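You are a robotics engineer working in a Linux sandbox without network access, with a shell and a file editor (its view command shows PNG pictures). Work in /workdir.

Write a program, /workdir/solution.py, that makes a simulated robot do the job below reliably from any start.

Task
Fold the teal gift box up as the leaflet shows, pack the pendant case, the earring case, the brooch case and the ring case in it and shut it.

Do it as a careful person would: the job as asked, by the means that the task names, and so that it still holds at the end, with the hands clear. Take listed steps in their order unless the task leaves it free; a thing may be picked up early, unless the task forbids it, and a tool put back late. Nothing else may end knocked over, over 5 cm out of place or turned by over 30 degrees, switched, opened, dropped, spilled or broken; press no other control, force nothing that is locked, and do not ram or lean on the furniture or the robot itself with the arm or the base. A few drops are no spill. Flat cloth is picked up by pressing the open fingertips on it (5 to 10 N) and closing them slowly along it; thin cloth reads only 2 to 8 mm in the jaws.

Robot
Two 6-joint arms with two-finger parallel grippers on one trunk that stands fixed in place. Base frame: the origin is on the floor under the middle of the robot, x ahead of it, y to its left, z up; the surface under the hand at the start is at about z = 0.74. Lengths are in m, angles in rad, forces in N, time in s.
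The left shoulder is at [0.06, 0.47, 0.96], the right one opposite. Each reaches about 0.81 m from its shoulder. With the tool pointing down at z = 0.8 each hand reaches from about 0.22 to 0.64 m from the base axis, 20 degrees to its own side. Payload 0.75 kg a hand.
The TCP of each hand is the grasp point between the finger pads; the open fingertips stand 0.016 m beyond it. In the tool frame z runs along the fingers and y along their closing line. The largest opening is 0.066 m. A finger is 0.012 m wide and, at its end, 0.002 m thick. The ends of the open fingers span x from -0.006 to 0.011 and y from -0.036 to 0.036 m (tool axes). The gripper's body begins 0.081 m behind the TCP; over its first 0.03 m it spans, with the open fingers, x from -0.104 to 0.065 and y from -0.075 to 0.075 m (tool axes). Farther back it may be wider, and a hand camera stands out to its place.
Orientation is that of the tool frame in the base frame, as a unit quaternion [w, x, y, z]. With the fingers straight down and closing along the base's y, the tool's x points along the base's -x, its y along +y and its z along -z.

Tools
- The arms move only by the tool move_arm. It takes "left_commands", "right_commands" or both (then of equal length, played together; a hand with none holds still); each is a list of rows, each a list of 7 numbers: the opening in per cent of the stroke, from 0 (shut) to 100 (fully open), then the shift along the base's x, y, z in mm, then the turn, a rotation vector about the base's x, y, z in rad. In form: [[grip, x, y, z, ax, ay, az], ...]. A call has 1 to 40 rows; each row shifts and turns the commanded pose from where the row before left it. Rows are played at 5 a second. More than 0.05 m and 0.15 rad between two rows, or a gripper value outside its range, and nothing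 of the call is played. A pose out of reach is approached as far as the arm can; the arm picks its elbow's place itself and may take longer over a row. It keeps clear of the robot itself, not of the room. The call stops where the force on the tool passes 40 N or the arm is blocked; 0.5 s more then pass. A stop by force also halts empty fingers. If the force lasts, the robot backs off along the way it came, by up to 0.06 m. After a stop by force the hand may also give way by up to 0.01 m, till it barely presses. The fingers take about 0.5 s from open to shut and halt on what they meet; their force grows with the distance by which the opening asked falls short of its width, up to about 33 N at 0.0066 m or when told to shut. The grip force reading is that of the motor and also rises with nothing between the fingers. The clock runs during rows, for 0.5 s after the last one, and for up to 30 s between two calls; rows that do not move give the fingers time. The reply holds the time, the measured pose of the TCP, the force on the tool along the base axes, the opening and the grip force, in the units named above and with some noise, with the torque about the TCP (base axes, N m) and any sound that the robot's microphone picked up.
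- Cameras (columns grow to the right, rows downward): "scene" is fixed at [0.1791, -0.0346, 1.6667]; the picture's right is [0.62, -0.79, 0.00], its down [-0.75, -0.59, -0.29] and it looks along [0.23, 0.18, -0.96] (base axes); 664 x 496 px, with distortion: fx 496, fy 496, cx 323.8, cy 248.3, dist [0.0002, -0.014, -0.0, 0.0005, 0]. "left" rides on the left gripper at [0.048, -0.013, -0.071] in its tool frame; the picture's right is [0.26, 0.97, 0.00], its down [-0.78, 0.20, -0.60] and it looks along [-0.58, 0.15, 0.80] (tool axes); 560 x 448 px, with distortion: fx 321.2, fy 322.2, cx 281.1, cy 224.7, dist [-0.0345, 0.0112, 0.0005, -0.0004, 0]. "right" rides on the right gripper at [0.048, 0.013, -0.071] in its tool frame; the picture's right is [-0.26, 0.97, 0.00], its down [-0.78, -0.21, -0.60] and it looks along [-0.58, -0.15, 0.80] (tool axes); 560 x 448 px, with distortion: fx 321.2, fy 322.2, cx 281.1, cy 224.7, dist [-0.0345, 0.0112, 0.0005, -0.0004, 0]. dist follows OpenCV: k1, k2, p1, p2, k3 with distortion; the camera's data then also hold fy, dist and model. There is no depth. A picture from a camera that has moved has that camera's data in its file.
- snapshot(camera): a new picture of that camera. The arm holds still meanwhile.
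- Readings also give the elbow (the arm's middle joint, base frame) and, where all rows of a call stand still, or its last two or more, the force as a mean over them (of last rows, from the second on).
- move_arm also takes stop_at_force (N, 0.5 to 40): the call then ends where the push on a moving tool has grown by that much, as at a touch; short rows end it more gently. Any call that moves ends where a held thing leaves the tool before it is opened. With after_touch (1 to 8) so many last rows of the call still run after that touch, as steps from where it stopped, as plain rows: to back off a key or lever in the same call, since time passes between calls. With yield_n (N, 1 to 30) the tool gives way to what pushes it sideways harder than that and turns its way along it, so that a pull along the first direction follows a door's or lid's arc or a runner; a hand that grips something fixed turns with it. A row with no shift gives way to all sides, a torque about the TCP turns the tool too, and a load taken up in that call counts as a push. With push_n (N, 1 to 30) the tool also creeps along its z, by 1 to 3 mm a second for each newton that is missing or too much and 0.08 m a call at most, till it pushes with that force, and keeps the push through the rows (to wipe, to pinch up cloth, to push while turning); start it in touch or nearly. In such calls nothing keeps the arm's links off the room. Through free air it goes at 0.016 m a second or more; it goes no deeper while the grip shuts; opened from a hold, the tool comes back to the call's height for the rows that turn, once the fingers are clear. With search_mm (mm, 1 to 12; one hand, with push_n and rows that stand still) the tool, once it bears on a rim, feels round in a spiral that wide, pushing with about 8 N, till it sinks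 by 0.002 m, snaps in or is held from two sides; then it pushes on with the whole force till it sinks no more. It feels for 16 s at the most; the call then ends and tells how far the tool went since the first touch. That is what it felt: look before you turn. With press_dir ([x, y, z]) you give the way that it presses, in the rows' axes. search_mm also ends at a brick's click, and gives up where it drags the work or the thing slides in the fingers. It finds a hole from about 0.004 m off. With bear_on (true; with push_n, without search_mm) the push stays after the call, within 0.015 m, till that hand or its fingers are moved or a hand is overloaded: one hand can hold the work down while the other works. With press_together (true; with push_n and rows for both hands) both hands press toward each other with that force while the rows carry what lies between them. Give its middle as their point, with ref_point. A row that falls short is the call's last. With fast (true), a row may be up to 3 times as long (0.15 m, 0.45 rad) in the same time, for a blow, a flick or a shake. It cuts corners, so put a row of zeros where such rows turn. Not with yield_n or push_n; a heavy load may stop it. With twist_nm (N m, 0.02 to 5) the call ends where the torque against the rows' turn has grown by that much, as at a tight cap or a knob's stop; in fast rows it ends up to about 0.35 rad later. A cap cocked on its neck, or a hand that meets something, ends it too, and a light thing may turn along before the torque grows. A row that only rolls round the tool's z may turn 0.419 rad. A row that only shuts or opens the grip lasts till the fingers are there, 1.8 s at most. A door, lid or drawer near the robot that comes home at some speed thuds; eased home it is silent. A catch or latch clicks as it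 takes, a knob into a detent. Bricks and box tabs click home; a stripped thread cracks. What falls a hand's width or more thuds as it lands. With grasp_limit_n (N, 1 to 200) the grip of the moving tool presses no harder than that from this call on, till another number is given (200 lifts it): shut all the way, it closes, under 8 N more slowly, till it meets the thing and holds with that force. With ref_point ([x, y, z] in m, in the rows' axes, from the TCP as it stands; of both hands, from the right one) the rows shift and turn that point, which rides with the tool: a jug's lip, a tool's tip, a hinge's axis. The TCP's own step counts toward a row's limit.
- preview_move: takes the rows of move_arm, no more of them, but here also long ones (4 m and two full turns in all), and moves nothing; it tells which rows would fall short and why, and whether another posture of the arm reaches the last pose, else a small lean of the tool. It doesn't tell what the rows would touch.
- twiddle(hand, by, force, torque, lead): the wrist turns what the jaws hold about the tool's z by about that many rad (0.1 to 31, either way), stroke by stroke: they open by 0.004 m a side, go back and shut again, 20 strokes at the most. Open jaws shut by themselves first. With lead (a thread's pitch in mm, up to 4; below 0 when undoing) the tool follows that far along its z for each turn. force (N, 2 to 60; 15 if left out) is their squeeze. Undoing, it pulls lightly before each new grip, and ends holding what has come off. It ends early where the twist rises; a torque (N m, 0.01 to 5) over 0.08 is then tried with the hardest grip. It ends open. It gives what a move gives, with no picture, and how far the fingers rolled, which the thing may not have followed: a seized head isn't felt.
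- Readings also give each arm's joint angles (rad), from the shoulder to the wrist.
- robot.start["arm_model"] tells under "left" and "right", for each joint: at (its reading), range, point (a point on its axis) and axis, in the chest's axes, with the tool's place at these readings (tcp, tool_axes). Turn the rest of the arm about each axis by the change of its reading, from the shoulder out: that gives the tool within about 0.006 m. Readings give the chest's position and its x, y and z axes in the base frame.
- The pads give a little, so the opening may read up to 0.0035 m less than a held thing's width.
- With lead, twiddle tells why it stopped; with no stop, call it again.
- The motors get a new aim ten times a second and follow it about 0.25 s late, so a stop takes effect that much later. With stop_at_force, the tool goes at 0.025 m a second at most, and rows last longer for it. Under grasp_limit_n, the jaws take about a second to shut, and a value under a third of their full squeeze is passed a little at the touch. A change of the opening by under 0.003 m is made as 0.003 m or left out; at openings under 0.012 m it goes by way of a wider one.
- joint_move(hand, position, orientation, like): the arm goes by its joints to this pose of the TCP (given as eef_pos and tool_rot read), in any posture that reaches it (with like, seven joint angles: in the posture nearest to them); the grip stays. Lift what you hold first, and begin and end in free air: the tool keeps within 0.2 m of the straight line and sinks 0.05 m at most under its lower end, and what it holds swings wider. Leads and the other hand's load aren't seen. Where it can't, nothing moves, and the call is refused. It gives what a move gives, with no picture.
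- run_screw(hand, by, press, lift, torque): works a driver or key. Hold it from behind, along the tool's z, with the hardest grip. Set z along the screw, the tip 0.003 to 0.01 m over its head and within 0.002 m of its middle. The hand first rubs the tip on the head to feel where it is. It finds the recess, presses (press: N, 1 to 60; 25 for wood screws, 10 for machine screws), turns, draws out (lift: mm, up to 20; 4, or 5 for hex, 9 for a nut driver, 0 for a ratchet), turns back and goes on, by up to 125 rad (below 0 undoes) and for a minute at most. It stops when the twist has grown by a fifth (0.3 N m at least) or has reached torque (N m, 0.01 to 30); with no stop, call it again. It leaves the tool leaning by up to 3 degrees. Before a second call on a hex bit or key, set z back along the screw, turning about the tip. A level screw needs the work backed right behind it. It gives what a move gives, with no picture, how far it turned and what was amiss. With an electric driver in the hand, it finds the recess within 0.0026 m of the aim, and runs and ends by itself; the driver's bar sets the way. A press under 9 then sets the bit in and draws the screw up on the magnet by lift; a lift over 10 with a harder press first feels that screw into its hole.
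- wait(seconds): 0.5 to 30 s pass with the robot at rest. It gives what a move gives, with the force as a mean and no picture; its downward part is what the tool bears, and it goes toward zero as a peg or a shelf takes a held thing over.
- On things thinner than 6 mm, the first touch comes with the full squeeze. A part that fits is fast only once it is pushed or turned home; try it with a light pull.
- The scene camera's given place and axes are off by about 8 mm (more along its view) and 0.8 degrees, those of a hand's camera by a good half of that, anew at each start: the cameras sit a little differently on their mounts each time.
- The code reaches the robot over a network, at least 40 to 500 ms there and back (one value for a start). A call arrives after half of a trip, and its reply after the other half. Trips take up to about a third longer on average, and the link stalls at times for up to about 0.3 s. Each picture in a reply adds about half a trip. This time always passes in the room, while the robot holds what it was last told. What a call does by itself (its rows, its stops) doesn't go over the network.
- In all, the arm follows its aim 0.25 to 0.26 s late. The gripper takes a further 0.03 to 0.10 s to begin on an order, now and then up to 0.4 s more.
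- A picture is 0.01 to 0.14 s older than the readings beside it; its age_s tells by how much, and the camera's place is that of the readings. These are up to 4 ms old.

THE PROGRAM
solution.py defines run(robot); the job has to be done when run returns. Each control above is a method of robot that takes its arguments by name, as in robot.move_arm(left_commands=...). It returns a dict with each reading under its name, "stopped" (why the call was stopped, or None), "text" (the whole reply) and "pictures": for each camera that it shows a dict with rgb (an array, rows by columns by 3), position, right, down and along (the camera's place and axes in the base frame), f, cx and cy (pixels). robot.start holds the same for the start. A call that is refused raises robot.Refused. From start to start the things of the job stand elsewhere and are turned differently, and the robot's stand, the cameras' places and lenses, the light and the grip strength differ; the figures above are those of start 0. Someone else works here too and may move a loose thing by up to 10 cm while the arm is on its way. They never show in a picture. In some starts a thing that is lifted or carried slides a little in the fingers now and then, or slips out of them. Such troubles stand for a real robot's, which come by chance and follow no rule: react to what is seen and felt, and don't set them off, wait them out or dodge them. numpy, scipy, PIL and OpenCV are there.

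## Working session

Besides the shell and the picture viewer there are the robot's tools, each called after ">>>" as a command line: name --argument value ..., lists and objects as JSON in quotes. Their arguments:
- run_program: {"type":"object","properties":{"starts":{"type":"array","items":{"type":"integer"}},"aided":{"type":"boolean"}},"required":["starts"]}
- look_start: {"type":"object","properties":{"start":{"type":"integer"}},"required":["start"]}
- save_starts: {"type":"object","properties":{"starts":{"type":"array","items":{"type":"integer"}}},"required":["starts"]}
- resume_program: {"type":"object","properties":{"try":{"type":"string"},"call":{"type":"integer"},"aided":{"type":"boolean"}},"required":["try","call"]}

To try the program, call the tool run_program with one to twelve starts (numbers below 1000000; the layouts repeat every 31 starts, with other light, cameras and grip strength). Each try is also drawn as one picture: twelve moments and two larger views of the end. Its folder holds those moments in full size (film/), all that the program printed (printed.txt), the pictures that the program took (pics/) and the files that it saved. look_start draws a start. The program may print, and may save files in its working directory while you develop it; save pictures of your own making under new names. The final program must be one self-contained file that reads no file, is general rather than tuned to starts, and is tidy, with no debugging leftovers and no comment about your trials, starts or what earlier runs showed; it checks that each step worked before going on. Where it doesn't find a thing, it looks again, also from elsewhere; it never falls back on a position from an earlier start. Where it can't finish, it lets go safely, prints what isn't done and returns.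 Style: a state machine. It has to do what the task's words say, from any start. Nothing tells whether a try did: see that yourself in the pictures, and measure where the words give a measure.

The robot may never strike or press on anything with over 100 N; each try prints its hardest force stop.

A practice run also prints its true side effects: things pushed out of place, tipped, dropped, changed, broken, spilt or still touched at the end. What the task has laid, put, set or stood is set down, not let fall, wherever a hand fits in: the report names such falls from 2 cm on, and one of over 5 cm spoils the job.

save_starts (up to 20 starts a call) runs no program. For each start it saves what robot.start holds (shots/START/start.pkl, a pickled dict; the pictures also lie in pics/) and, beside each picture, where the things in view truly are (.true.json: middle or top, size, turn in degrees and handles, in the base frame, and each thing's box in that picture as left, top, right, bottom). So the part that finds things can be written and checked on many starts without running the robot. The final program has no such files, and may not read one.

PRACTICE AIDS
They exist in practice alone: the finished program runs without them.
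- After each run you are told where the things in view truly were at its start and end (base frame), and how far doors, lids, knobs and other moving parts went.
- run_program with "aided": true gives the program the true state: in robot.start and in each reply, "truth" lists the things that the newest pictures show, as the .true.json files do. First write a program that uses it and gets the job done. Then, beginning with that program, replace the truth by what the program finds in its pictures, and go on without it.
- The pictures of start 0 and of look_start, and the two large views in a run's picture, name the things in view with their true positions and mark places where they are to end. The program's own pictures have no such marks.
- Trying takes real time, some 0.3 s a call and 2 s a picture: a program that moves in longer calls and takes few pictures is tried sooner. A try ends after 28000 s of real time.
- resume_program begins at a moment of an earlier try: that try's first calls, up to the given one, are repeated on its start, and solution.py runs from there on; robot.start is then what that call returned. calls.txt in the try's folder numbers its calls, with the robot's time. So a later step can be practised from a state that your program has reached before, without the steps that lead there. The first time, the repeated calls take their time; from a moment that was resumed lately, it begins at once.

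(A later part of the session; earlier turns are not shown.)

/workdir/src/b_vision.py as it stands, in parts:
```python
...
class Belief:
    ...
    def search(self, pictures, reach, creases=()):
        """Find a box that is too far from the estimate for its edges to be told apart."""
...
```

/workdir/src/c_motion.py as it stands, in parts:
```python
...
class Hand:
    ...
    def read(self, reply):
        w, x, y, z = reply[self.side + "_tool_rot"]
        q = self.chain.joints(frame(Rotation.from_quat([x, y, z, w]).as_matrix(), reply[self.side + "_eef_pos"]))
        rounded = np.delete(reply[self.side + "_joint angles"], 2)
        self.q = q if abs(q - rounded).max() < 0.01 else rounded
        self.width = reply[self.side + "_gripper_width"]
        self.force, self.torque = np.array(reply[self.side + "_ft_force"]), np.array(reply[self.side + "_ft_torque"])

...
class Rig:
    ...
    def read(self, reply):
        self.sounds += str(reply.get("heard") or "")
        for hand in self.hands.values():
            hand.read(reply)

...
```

```bash
cd /workdir; cat dev.py | head -150; for s in 10 11 16 18 20 21 22 23 29 30 32 38; do echo "== $s"; grep -h "both r\|both l" runs/081_start$s/log.txt | head -9 | sed -e 's/.*miss \(\[[^]]*\]\).*lid \([-0-9?]*\) flap \([0-9?]*\).*/\2:\3/' | tr '\n' ' '; echo; done
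```

```text
# ======================================================= dev harness
import pickle, os, time, traceback
np.set_printoptions(precision=1, suppress=True, linewidth=220)
RESUME = None; THEN = None; STOP = None; SPLIT = (); PICS = True
def say(*a):
    open('log.txt', 'a').write(' '.join(str(x) for x in a) + '\n')
SHORT = {'left side': 'Ls', 'right side': 'Rs', 'left front ear': 'LF', 'right front ear': 'RF', 'left back ear': 'LB', 'right back ear': 'RB',
         'front': 'fr', 'top': 'top', 'inner': 'in', 'back': 'bk', 'lid': 'lid', 'left wing': 'Lw', 'right wing': 'Rw', 'flap': 'flap'}
THEIRS = {'front': 'front wall', 'top': 'wall top', 'inner': 'inner wall', 'back': 'back wall', 'flap': 'lid flap', 'left wing': 'left lid wing', 'right wing': 'right lid wing'}
class Recorder:
    def __init__(s, robot):
        s.r = robot; s.start = robot.start; s.Refused = robot.Refused; s.n = 0; s.calls = []; s.truth = {}; s.fresh = set(); s.note(robot.start); s.last = robot.start
    def note(s, r):
        if r.get('truth'):
            t = r['truth']; t = t['things'] if isinstance(t, dict) else t
            s.fresh = {x['name'] for x in t}
            for x in t: s.truth[x['name']] = x
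    def __getattr__(s, name):
        f = getattr(s.r, name)
        def call(**kw):
            s.n += 1
            r = f(**kw); s.note(r)
            if 'clock' in r: s.last = r
            ex = [l for l in r['text'].split('\n') if not l.startswith(('stops so far', 'clock', 'left_', 'right_', 'chest', 'left joints', 'right joints'))]
            if name != 'snapshot' and (r.get('stopped') or ex): say('   !', s.n, name, (r.get('stopped') or '')[:70] or ex)
            s.calls.append((s.n, name, kw, {k: v for k, v in r.items() if k not in ('pictures', 'text')}))
            return r
        return call
JOB = []
def tang(k):
    R = JOB[0].rig.robot; n = 'teal gift box ' + THEIRS.get(k, k); t = R.truth.get(n)
    return '%.0f%s' % (t['now'], '' if n in R.fresh else '?') if t else '-'
def focus():
    P = JOB[0].plan
    if not P or not P.task.creases: return []
    c = P.task.creases
    return ['front', 'top', 'inner', 'left side', 'right side', 'left front ear', 'right front ear'] if 'inner' in c else ['back', 'lid', 'flap', 'left wing', 'right wing'] if 'lid' in c else c
def tstate():
    R = JOB[0].rig.robot; b = R.truth.get('teal gift box')
    return ('T %.0f %.0f %.0f y%.0f t%s ' % (*np.array(b['centre']) * 1000, b['yaw'], b['tilt']) if b else '') + ' '.join('%s %s' % (SHORT[k], tang(k)) for k in focus()) if b else ''
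def st(rig, side, tag=''):
    h = rig.hands[side]; inv = inverse(rig.belief.box())
    p = carry(inv @ rig.pose(side), TIP) * 1000; a = carry(inv @ rig.aim(side), TIP) * 1000
    say('%3d   %s %s' % (rig.robot.n, tag, side[0]), p.round().astype(int), 'miss', p - a, 'F', (inv[:3, :3] @ h.force).round().astype(int), 'w %.1f' % (h.width * 1000), '|', tstate())
def overlay(B, p, name):
    im = np.ascontiguousarray(p.rgb[..., ::-1].clip(0, 255).astype(np.uint8))
    px, ac, _ = B.box_edges(p, B.hidden(p, B.camera(p), 7))
    if len(px):
        off, ok = p.falling_edges(p.teal, px, ac, np.full(len(px), 2.5), 4)
        for u, o, k in zip(px, off, ok): cv2.circle(im, tuple(np.round(u * 16).astype(int)), 14, (0, 255, 255) if k and abs(o) < 1.3 else (0, 0, 255), -1, shift=4)
    cv2.imwrite(name + '.jpg', im)
SCANS = []
_scan = Belief.scan
def scan(self, p, c):
    r = _scan(self, p, c); SCANS.append(' '.join('%s %.0f(%.0f,%.0f)' % (SHORT[k], a / DEG, 100 * l, 100 * m) for k, (a, l, m) in r.items())); return r
Belief.scan = scan
_take_in = take_in
def take_in(B, p, creases=(), **k):
    SCANS.clear(); r = _take_in(B, p, creases, **k); R = JOB[0].rig.robot
    if PICS: overlay(B, p, 'o%03d' % R.n)
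    off = [(SHORT[k], round(B.angle(k) / DEG), tang(k)) for k in SHORT if tang(k) != '-' and tang(k)[-1] != '?' and abs(float(tang(k)) - B.angle(k) / DEG) > 6]
    say('%3d  look' % R.n, p.camera[0], 'ok' if r is not None else 'FAIL', '%d/%d %.2f' % B.quality, 'B %.0f %.0f y%.1f' % tuple(B['place'] * (1000, 1000, 1 / DEG)), ' '.join('%s %.0f' % (SHORT[k], B.angle(k) / DEG) for k in creases), SCANS or '', '|', tstate(), 'OFF %s' % off if off else ''); return r
_find_case = find_case
def find_case(B, p, name, near, reach):
    pl, sc = _find_case(B, p, name, near, reach); R = JOB[0].rig.robot; t = R.truth.get(name)
    say('%3d  case' % R.n, p.camera[0], name[:4], '%.2f' % sc, None if pl is None else pl * (1000, 1000, 1 / DEG), t and (t['centre'], t['yaw'], t['tilt'])); return pl, sc
def splitting(f, tag):
    def g(rig, side, keys, *a, **k):
        keys = list(keys); P = JOB[0].plan; n = 2 if P and any(s in P.task.name for s in SPLIT) else 999
        for i in range(0, len(keys), n):
            try: f(rig, side, keys[i:i + n], *a, **k)
            finally:
                A = keys[i:i + n][-1].angles
                st(rig, side, tag + (' ' + str([round(A[c] / DEG) for c in (ROLL if 'inner' in P.task.creases else P.task.creases)]) if A and P else ''))
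    return g
follow = splitting(follow, 'f'); follow_held = splitting(follow_held, 'h')
_grip = Rig.grip
def grip(rig, side, *a, **k):
    r = _grip(rig, side, *a, **k); st(rig, side, 'grip %s' % k.get('grasp_limit_n', '')); return r
Rig.grip = grip
_bear = Rig.bear
def bear(rig, side, f):
    n = rig.robot.n; _bear(rig, side, f)
    if rig.robot.n > n: st(rig, side, 'bear %s' % f)
Rig.bear = bear
_both = Rig.move_both
def move_both(rig, w, speed):
    r = _both(rig, w, speed); st(rig, list(w)[0], 'both'); return r
Rig.move_both = move_both
_plan_any = plan_any
def plan_any(rig, makers, content):
    t = time.process_time(); P, way = _plan_any(rig, makers, content)
    num = lambda m: [round(float(a), 3) for a in m.args if isinstance(a, (int, float))]
    say('%3d PLAN %.0fs' % (rig.robot.n, time.process_time() - t), P.task.name, P.side, '%.2f' % P.score, num(P.stroke.make), [(np.round(h.poses[0][:3, 3] * 1000).astype(int).tolist(), num(h.make)) for h in P.holds], len(way) or '', way[-1] * (1000, 1000, 1 / DEG) if way else ''); return P, way
def checkpoint(job):
    rig = job.rig; B = rig.belief
    pickle.dump(dict(n=rig.robot.n, mean=B.mean, cov=B.cov, packed=B.packed, hands={s: {k: v for k, v in vars(h).items() if k != 'chain'} for s, h in rig.hands.items()}, truth=rig.robot.truth, bare=np.packbits(rig.room.bare), cases=rig.room.cases, hauls=job.hauls), open('ck_%d.pkl' % rig.robot.n, 'wb'))
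def restore(job, path):
    rig = job.rig; c = pickle.load(open(path, 'rb')); rig.robot.n = c['n']; B = rig.belief; B.mean, B.cov, B.packed = c['mean'], c['cov'], c['packed']
    for s, h in rig.hands.items(): vars(h).update(c['hands'][s])
    rig.robot.truth = {**c['truth'], **rig.robot.truth}; rig.room.bare = np.unpackbits(c['bare'])[:len(rig.room.bare)] > 0; rig.room.cases = c['cases']; rig.room.measure(); job.hauls = c['hauls']; job.calibrated = True
    if B.angle('top') + B.angle('inner') > 160 * DEG: B.lock_front()
class Halt(Exception): pass
class DevJob(Job):
    def find(self):
        if RESUME and not self.calibrated: restore(self, RESUME); return (lambda: THEN(self)) if THEN else self.choose
        return Job.find(self)
    def choose(self):
        checkpoint(self); say('%3d == choose t=%.0f cpu=%.0f wall=%s' % (self.rig.robot.n, self.rig.robot.last.get('clock', 0), time.process_time(), time.strftime('%H:%M:%S'))); return Job.choose(self)
    def perform(self):
        if STOP and STOP(self): raise Halt(self.plan.task.name)
        return Job.perform(self)
    def recover(self):
        say('%3d TROUBLE' % self.rig.robot.n, self.troubles[-1]); return Job.recover(self)
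    def give_up(self):
        say('%3d GIVE UP' % self.rig.robot.n, self.troubles[-1]); return Job.give_up(self)
def run(robot):
    job = DevJob(Recorder(robot)); JOB[:] = [job]
    try: job.run()
    except Halt as e: say('halt before', e)
    except Exception: say(traceback.format_exc()); print(traceback.format_exc()[-600:])
    say('END', job.rig.robot.n, dict((k, v) for k, v in job.tries.items() if v > 1), job.troubles, ' '.join('%s %s' % (v, tang(k)) for k, v in SHORT.items()))
    pickle.dump(job.rig.robot.calls, open('calls.pkl', 'wb'))
== 10
67:74 68:85 67:95 67:104 67:113 67:120 71:115 76:113 90:88 
== 11
67:71 68:82 70:86 70:99 67:108 67:116 70:122 75:128 90:88 
== 16
66:67 68:77 72:80 71:96 71:106 71:113 73:121 76:126 89:89 
== 18
69:57 69:66 73:65 74:79 77:86 80:83 81:113 82:120 89:89 
== 20
68:75 69:88 71:94 71:107 71:115 71:124 70:123 76:126 90:88 
== 21

== 22
62:74 62:86 62:96 62:106 61:118 61:122 75:117 77:114 91:88 
== 23
62:91 62:96 60:106 60:110 60:118 60:124 70:123 74:122 85:90 
== 29
62:68 63:78 65:87 60:104 60:112 60:121 70:123 75:120 84:90 
== 30
66:61 69:69 72:71 73:86 74:96 74:105 76:113 80:120 88:89 
== 32
66:71 67:82 66:93 64:106 64:113 64:122 69:121 77:120 84:90 
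== 38
66:89 66:97 66:105 66:114 66:119 66:125 68:122 76:127 89:89 
```

```bash
cd /workdir; for r in 079 080 081; do for d in runs/${r}_start*; do python - $d <<'E'
import sys,re
L=open(sys.argv[1]+'/log.txt').read().split('\n')
out=[]
for name,k in (('flap','flap'),('left wing','Lw'),('left side','Ls'),('right side','Rs')):
    for i,l in enumerate(L):
        if 'PLAN' in l and 'fold the %s up'%name in l:
            seg=[]
            for m in L[i+1:]:
                if '== choose' in m: break
                seg.append(m)
            h=[re.search(k+r' (-?\d+\??)',m.split('|')[-1]) for m in seg if ' h [' in m]
            lk=[re.search(k+r' (-?\d+\??)',m.split('|')[-1]) for m in seg if ' look ' in m]
            if h and h[0]: out.append('%s %s>%s'%(k,[x and x.group(1) for x in h],lk[-1] and lk[-1].group(1)))
print(sys.argv[1][5:],' '.join(out))
E
done; done 2>&1 | cut -c1-200
```

```text
079_start21 Ls ['20', '40', '48', '62', '92', '121', '137', '133', '115', '95', '81']>80
080_start10 Ls ['138', '82']>82 Rs ['140', '83']>83
080_start11 flap ['110', '66']>66 Lw ['172', '101']>101 Ls ['139', '83']>83 Rs ['138', '82']>82
080_start16 flap ['103', '61']>61 Lw ['166', '99']>99 Ls ['139', '83']>83 Rs ['140', '84']>84
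080_start18 Ls ['138', '82']>82 Rs ['138', '81']>81
080_start19 flap ['109', '63']>63 Lw ['157', '94']>94 Ls ['140', '83']>83 Rs ['140', '83']>83
080_start20 flap ['101', '61']>61 Lw ['163', '98']>98 Ls ['137', '81']>81 Rs ['139', '84']>84
080_start21 Ls ['139', '83']>83 Rs ['140', '83']>83
080_start22 Ls ['138', '82']>82 Rs ['136', '80']>80
080_start23 Ls ['138', '83']>83 Rs ['140', '83']>83
080_start25 flap ['94', '59']>59 Lw ['169', '100']>100 Ls ['137', '81']>81 Rs ['139', '83']>83
080_start27 flap ['104', '63']>63 Lw ['57', '48']>29 Lw ['57', '48']>30 Lw ['162', '98']>98 Ls ['132', '78']>78 Rs ['139', '83']>83
080_start29 flap ['116', '68']>68 Lw ['170', '101']>101 Ls ['137', '81']>81 Rs ['138', '82']>82
081_start10 flap ['118', '69']>69 Lw ['172', '101']>101 Ls ['138', '82']>82 Rs ['139', '82']>82
081_start11 flap ['117', '70']>70 Lw ['167', '100']>100 Ls ['137', '81']>81 Rs ['138', '82']>82
081_start16 flap ['105', '63']>63 Lw ['162', '96']>96 Ls ['135', '80']>80 Rs ['138', '82']>82
081_start18 flap ['98', '57']>57 Lw ['169', '100']>100 Ls ['138', '82']>82 Rs ['138', '81']>81
081_start20 flap ['112', '68']>68 Lw ['168', '99']>99 Ls ['138', '82']>82 Rs ['140', '84']>84
081_start21 flap ['111', '67']>67 Lw ['162', '96']>95 Ls ['137', '82']>82 Rs ['139', '83']>83
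081_start22 flap ['111', '64']>64 Lw ['168', '100']>100 Ls ['138', '82']>82 Rs ['135', '79']>79
081_start23 flap ['134', '78']>78 Lw ['165', '99']>98 Ls ['136', '81']>81 Rs ['138', '81']>81
081_start29 flap ['101', '61']>61 Lw ['164', '97']>96 Ls ['137', '80']>80 Rs ['138', '82']>82
081_start30 flap ['100', '58']>58 Lw ['172', '101']>101 Ls ['141', '85']>85 Rs ['138', '81']>81
081_start32 flap ['115', '67']>67 Lw ['163', '96']>96 Ls ['136', '80']>80 Rs ['140', '84']>84
081_start38 flap ['145', '86']>86 Lw ['172', '102']>101 Ls ['136', '81']>81 Rs ['138', '82']>82
```

```bash
cd /workdir; for s in 38 23 18; do grep -n "fold the flap up" -A14 runs/081_start$s/log.txt | cut -c1-200 | grep -v "== choose" | head -16; echo; done; grep -n "SWEEP_FORCE =" src_old4/*.py;  grep -n "^BENDS" src_old4/*.py
```

```text
321:470 PLAN 1s fold the flap up right 0.14 [1.955, 0.015, 0.384, 0.524, -1.0] [([-34, 120, 19], [0.0, 0.0, 3.142])]  
322-473  look l ok 32/37 1.00 B 315 242 y-135.5   | T 308 239 742 y-135 t0 flap 24 
323-476   f [23] l [-30 119   4] miss [ 0.1 -0.8  1.4] F [ 0 -2 22] w 0.0 | T 308 239 742 y-135 t0 flap 24
324-477   bear 15.0 l [-30 119   5] miss [ 0.2 -0.9  1.5] F [ 1 -2 12] w 0.0 | T 308 239 742 y-135 t0 flap 24
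325-479  look r ok 41/45 0.99 B 316 241 y-135.4   | T 308 239 742 y-135 t0 flap 24 
326-480   f [23] r [ 15 249  17] miss [ 0.2 -1.3 -1.3] F [10  0  2] w 29.9 | T 308 239 742 y-135 t0 flap 24
327-484   h [112] r [ 18 191  30] miss [  3.4 -18.8  -1.8] F [5 3 4] w 30.4 | T 309 241 742 y-136 t0 flap 145
328-486   h [53] r [ 14 233  25] miss [-1.5  1.3  1.4] F [0 0 1] w 29.9 | T 309 241 742 y-136 t0 flap 86
329-491  look r ok 178/182 0.97 B 315 242 y-136.2 flap 87 ['flap 90(7,28)'] | T 308 242 742 y-136 t0 flap 86 
331-491 PLAN 3s raise the back wall left 0.23 [0.17, 0.0, 0.5, 1.0] [([58, -57, 59], [0.785, -1.047, 3.142])] 5 [375.2 167.2 -86.2]
332-493  look s ok 246/328 0.96 B 315 242 y-136.2   | T 308 242 742 y-136 t0 bk -0 
333-493 PLAN 2s raise the back wall left 0.23 [0.17, 0.0, 0.5, 1.0] [([58, -57, 59], [0.785, -1.047, 3.142])] 5 [375.3 167.2 -86.2]
334-495  look l ok 83/89 0.98 B 317 241 y-136.4   | T 308 242 742 y-136 t0 bk -0 
335-496   f [-1] l [-86  -2  21] miss [ 0.7 -2.1 -0.3] F [-1  1  2] w 31.1 | T 308 242 742 y-136 t0 bk -0

321:488 PLAN 11s fold the flap up left 0.20 [1.955, -0.015, 0.384, 0.0, 1.0] [([34, 116, 19], [0.384, 4.712, 1.571])] 5 [317.  -36.1 -38.5]
322-490  look s ok 154/160 0.94 B 287 9 y-88.5   | T 291 6 742 y-89 t0 flap 21? 
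323:490 PLAN 10s fold the flap up left 0.20 [1.955, -0.015, 0.384, 0.0, 1.0] [([34, 116, 19], [0.384, 4.712, 1.571])] 5 [317.4 -36.2 -38.5]
324-492  look r ok 77/83 0.97 B 288 8 y-88.4   | T 291 6 742 y-89 t0 flap 21? 
325-493   f [20] r [91 -3 19] miss [ 4.  -2.8 -2.6] F [1 0 1] w 30.9 | T 291 6 742 y-89 t0 flap 21?
326-494   grip 15 r [90 -2 18] miss [ 3.  -2.4 -3.7] F [ 0 -1  3] w 2.1 | T 291 3 742 y-89 t0 flap 21?
327-496   grip 200 r [100  93  22] miss [-1.3 -1.5 -0.8] F [ 4 -4  1] w 30.0 | T 320 -36 742 y-40 t0 flap 21?
328-499  look r ok 81/86 0.98 B 317 -34 y-38.8   | T 320 -36 742 y-40 t0 flap 21? 
330:499 PLAN 1s fold the flap up left 0.28 [1.955, -0.015, 0.384, 0.0, 1.0] [([34, 116, 19], [0.384, 4.712, 1.571])]  
331-501  look r ok 43/43 0.99 B 317 -33 y-38.8   | T 320 -36 742 y-40 t0 flap 21 
332-504   f [21] r [ 31 124   4] miss [ 0.7  2.  -0.1] F [ 0 -7 13] w 0.0 | T 320 -36 742 y-40 t0 flap 21
333-506  look l ok 39/39 0.99 B 318 -35 y-38.9   | T 320 -36 742 y-40 t0 flap 21 
334-507   f [21] l [-19 248  14] miss [-3.8 -2.1 -1.9] F [-2  0  1] w 30.0 | T 320 -36 742 y-40 t0 flap 21
335-511   h [112] l [-20 198  28] miss [ -4.7 -10.5  -1.2] F [7 4 0] w 30.6 | T 321 -37 742 y-39 t0 flap 134
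336-513   h [51] l [-18 230  20] miss [-3.1 -1.3  0.4] F [-8  0  2] w 30.0 | T 321 -37 742 y-39 t0 flap 78
337-518  look l ok 144/153 0.97 B 318 -35 y-38.2 flap 80 ['flap 81(23,19)'] | T 321 -37 742 y-39 t0 flap 78 

330:461 PLAN 21s fold the flap up right 0.04 [1.955, 0.015, 0.559, 0.0, -1.0] [([-30, 116, 19], [0.0, 0.0, 4.712])] 12 [ 332.1  361.4 -181.9]
331-463  look s ok 318/346 0.95 B 377 226 y-61.7   | T 373 229 742 y-61 t0 flap 20? 
332-463 PLAN 22s fold the left wing up left 0.07 [2.845, -0.015, 0.384, 0.0, -1.0] [([56, 218, 16], [0.75, 0.524, 1.571])] 10 [ 302.   361.  -161.7]
333-465  look l ok 72/73 0.99 B 378 226 y-61.7   | T 373 229 742 y-61 t0 Lw 21 
334-466   f [20] l [-86   2  22] miss [1.  1.6 0.4] F [0 1 2] w 30.9 | T 373 229 742 y-61 t0 Lw 21
335-467   grip 15 l [-87   1  20] miss [-0.5  1.  -1.4] F [-1  1  6] w 2.1 | T 373 230 741 y-61 t0 Lw 21
336-469   grip 200 l [-137   87   27] miss [1.7 4.2 4. ] F [ 2  3 -2] w 30.2 | T 302 366 742 y-161 t0 Lw 21
337-472  look l ok 40/42 1.00 B 305 362 y-161.5   | T 302 366 742 y-161 t0 Lw 21? 
339-472 PLAN 1s fold the left wing up left 0.25 [2.845, -0.015, 0.384, 0.0, -1.0] [([56, 218, 16], [0.75, 0.524, 1.571])]  
340-474  look r ok 57/66 0.99 B 305 363 y-161.8   | T 302 366 742 y-161 t0 Lw 21? 
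341-477   f [20] r [ 48 210   5] miss [-0.7  0.6  0.3] F [ 4  5 13] w 0.0 | T 302 367 742 y-161 t0 Lw 21
342-479  look l ok 135/159 0.99 B 306 365 y-161.7   | T 302 367 742 y-161 t0 Lw 21 
343-480   f [21] l [-104  163   16] miss [-2.2 -1.1  1. ] F [0 0 2] w 29.9 | T 302 367 742 y-161 t0 Lw 21
344-484   h [163] l [-49 162  13] miss [-2.6 -1.6 -1.9] F [-4  0  7] w 29.9 | T 297 367 742 y-160 t0 Lw 169
--
348:491 PLAN 15s fold the flap up right 0.26 [1.955, 0.015, 0.559, 0.0, -1.0] [([-30, 116, 19], [0.0, 0.0, 4.712])] 2 [ 317.9  349.1 -180.7]

src_old4/e_strokes.py:9:SWEEP_FORCE = {"side": 6.5, "wing": 7.0, "flap": 11.0, "front": 5.0}      # what a crease takes at the finger, in N
src_old4/g_steps.py:12:BENDS = {"side": (149, 75), "ear": (152, 72), "front": (80, 25), "wing": (163, 86), "flap": (112, 52), "back": (91, 18)}
```

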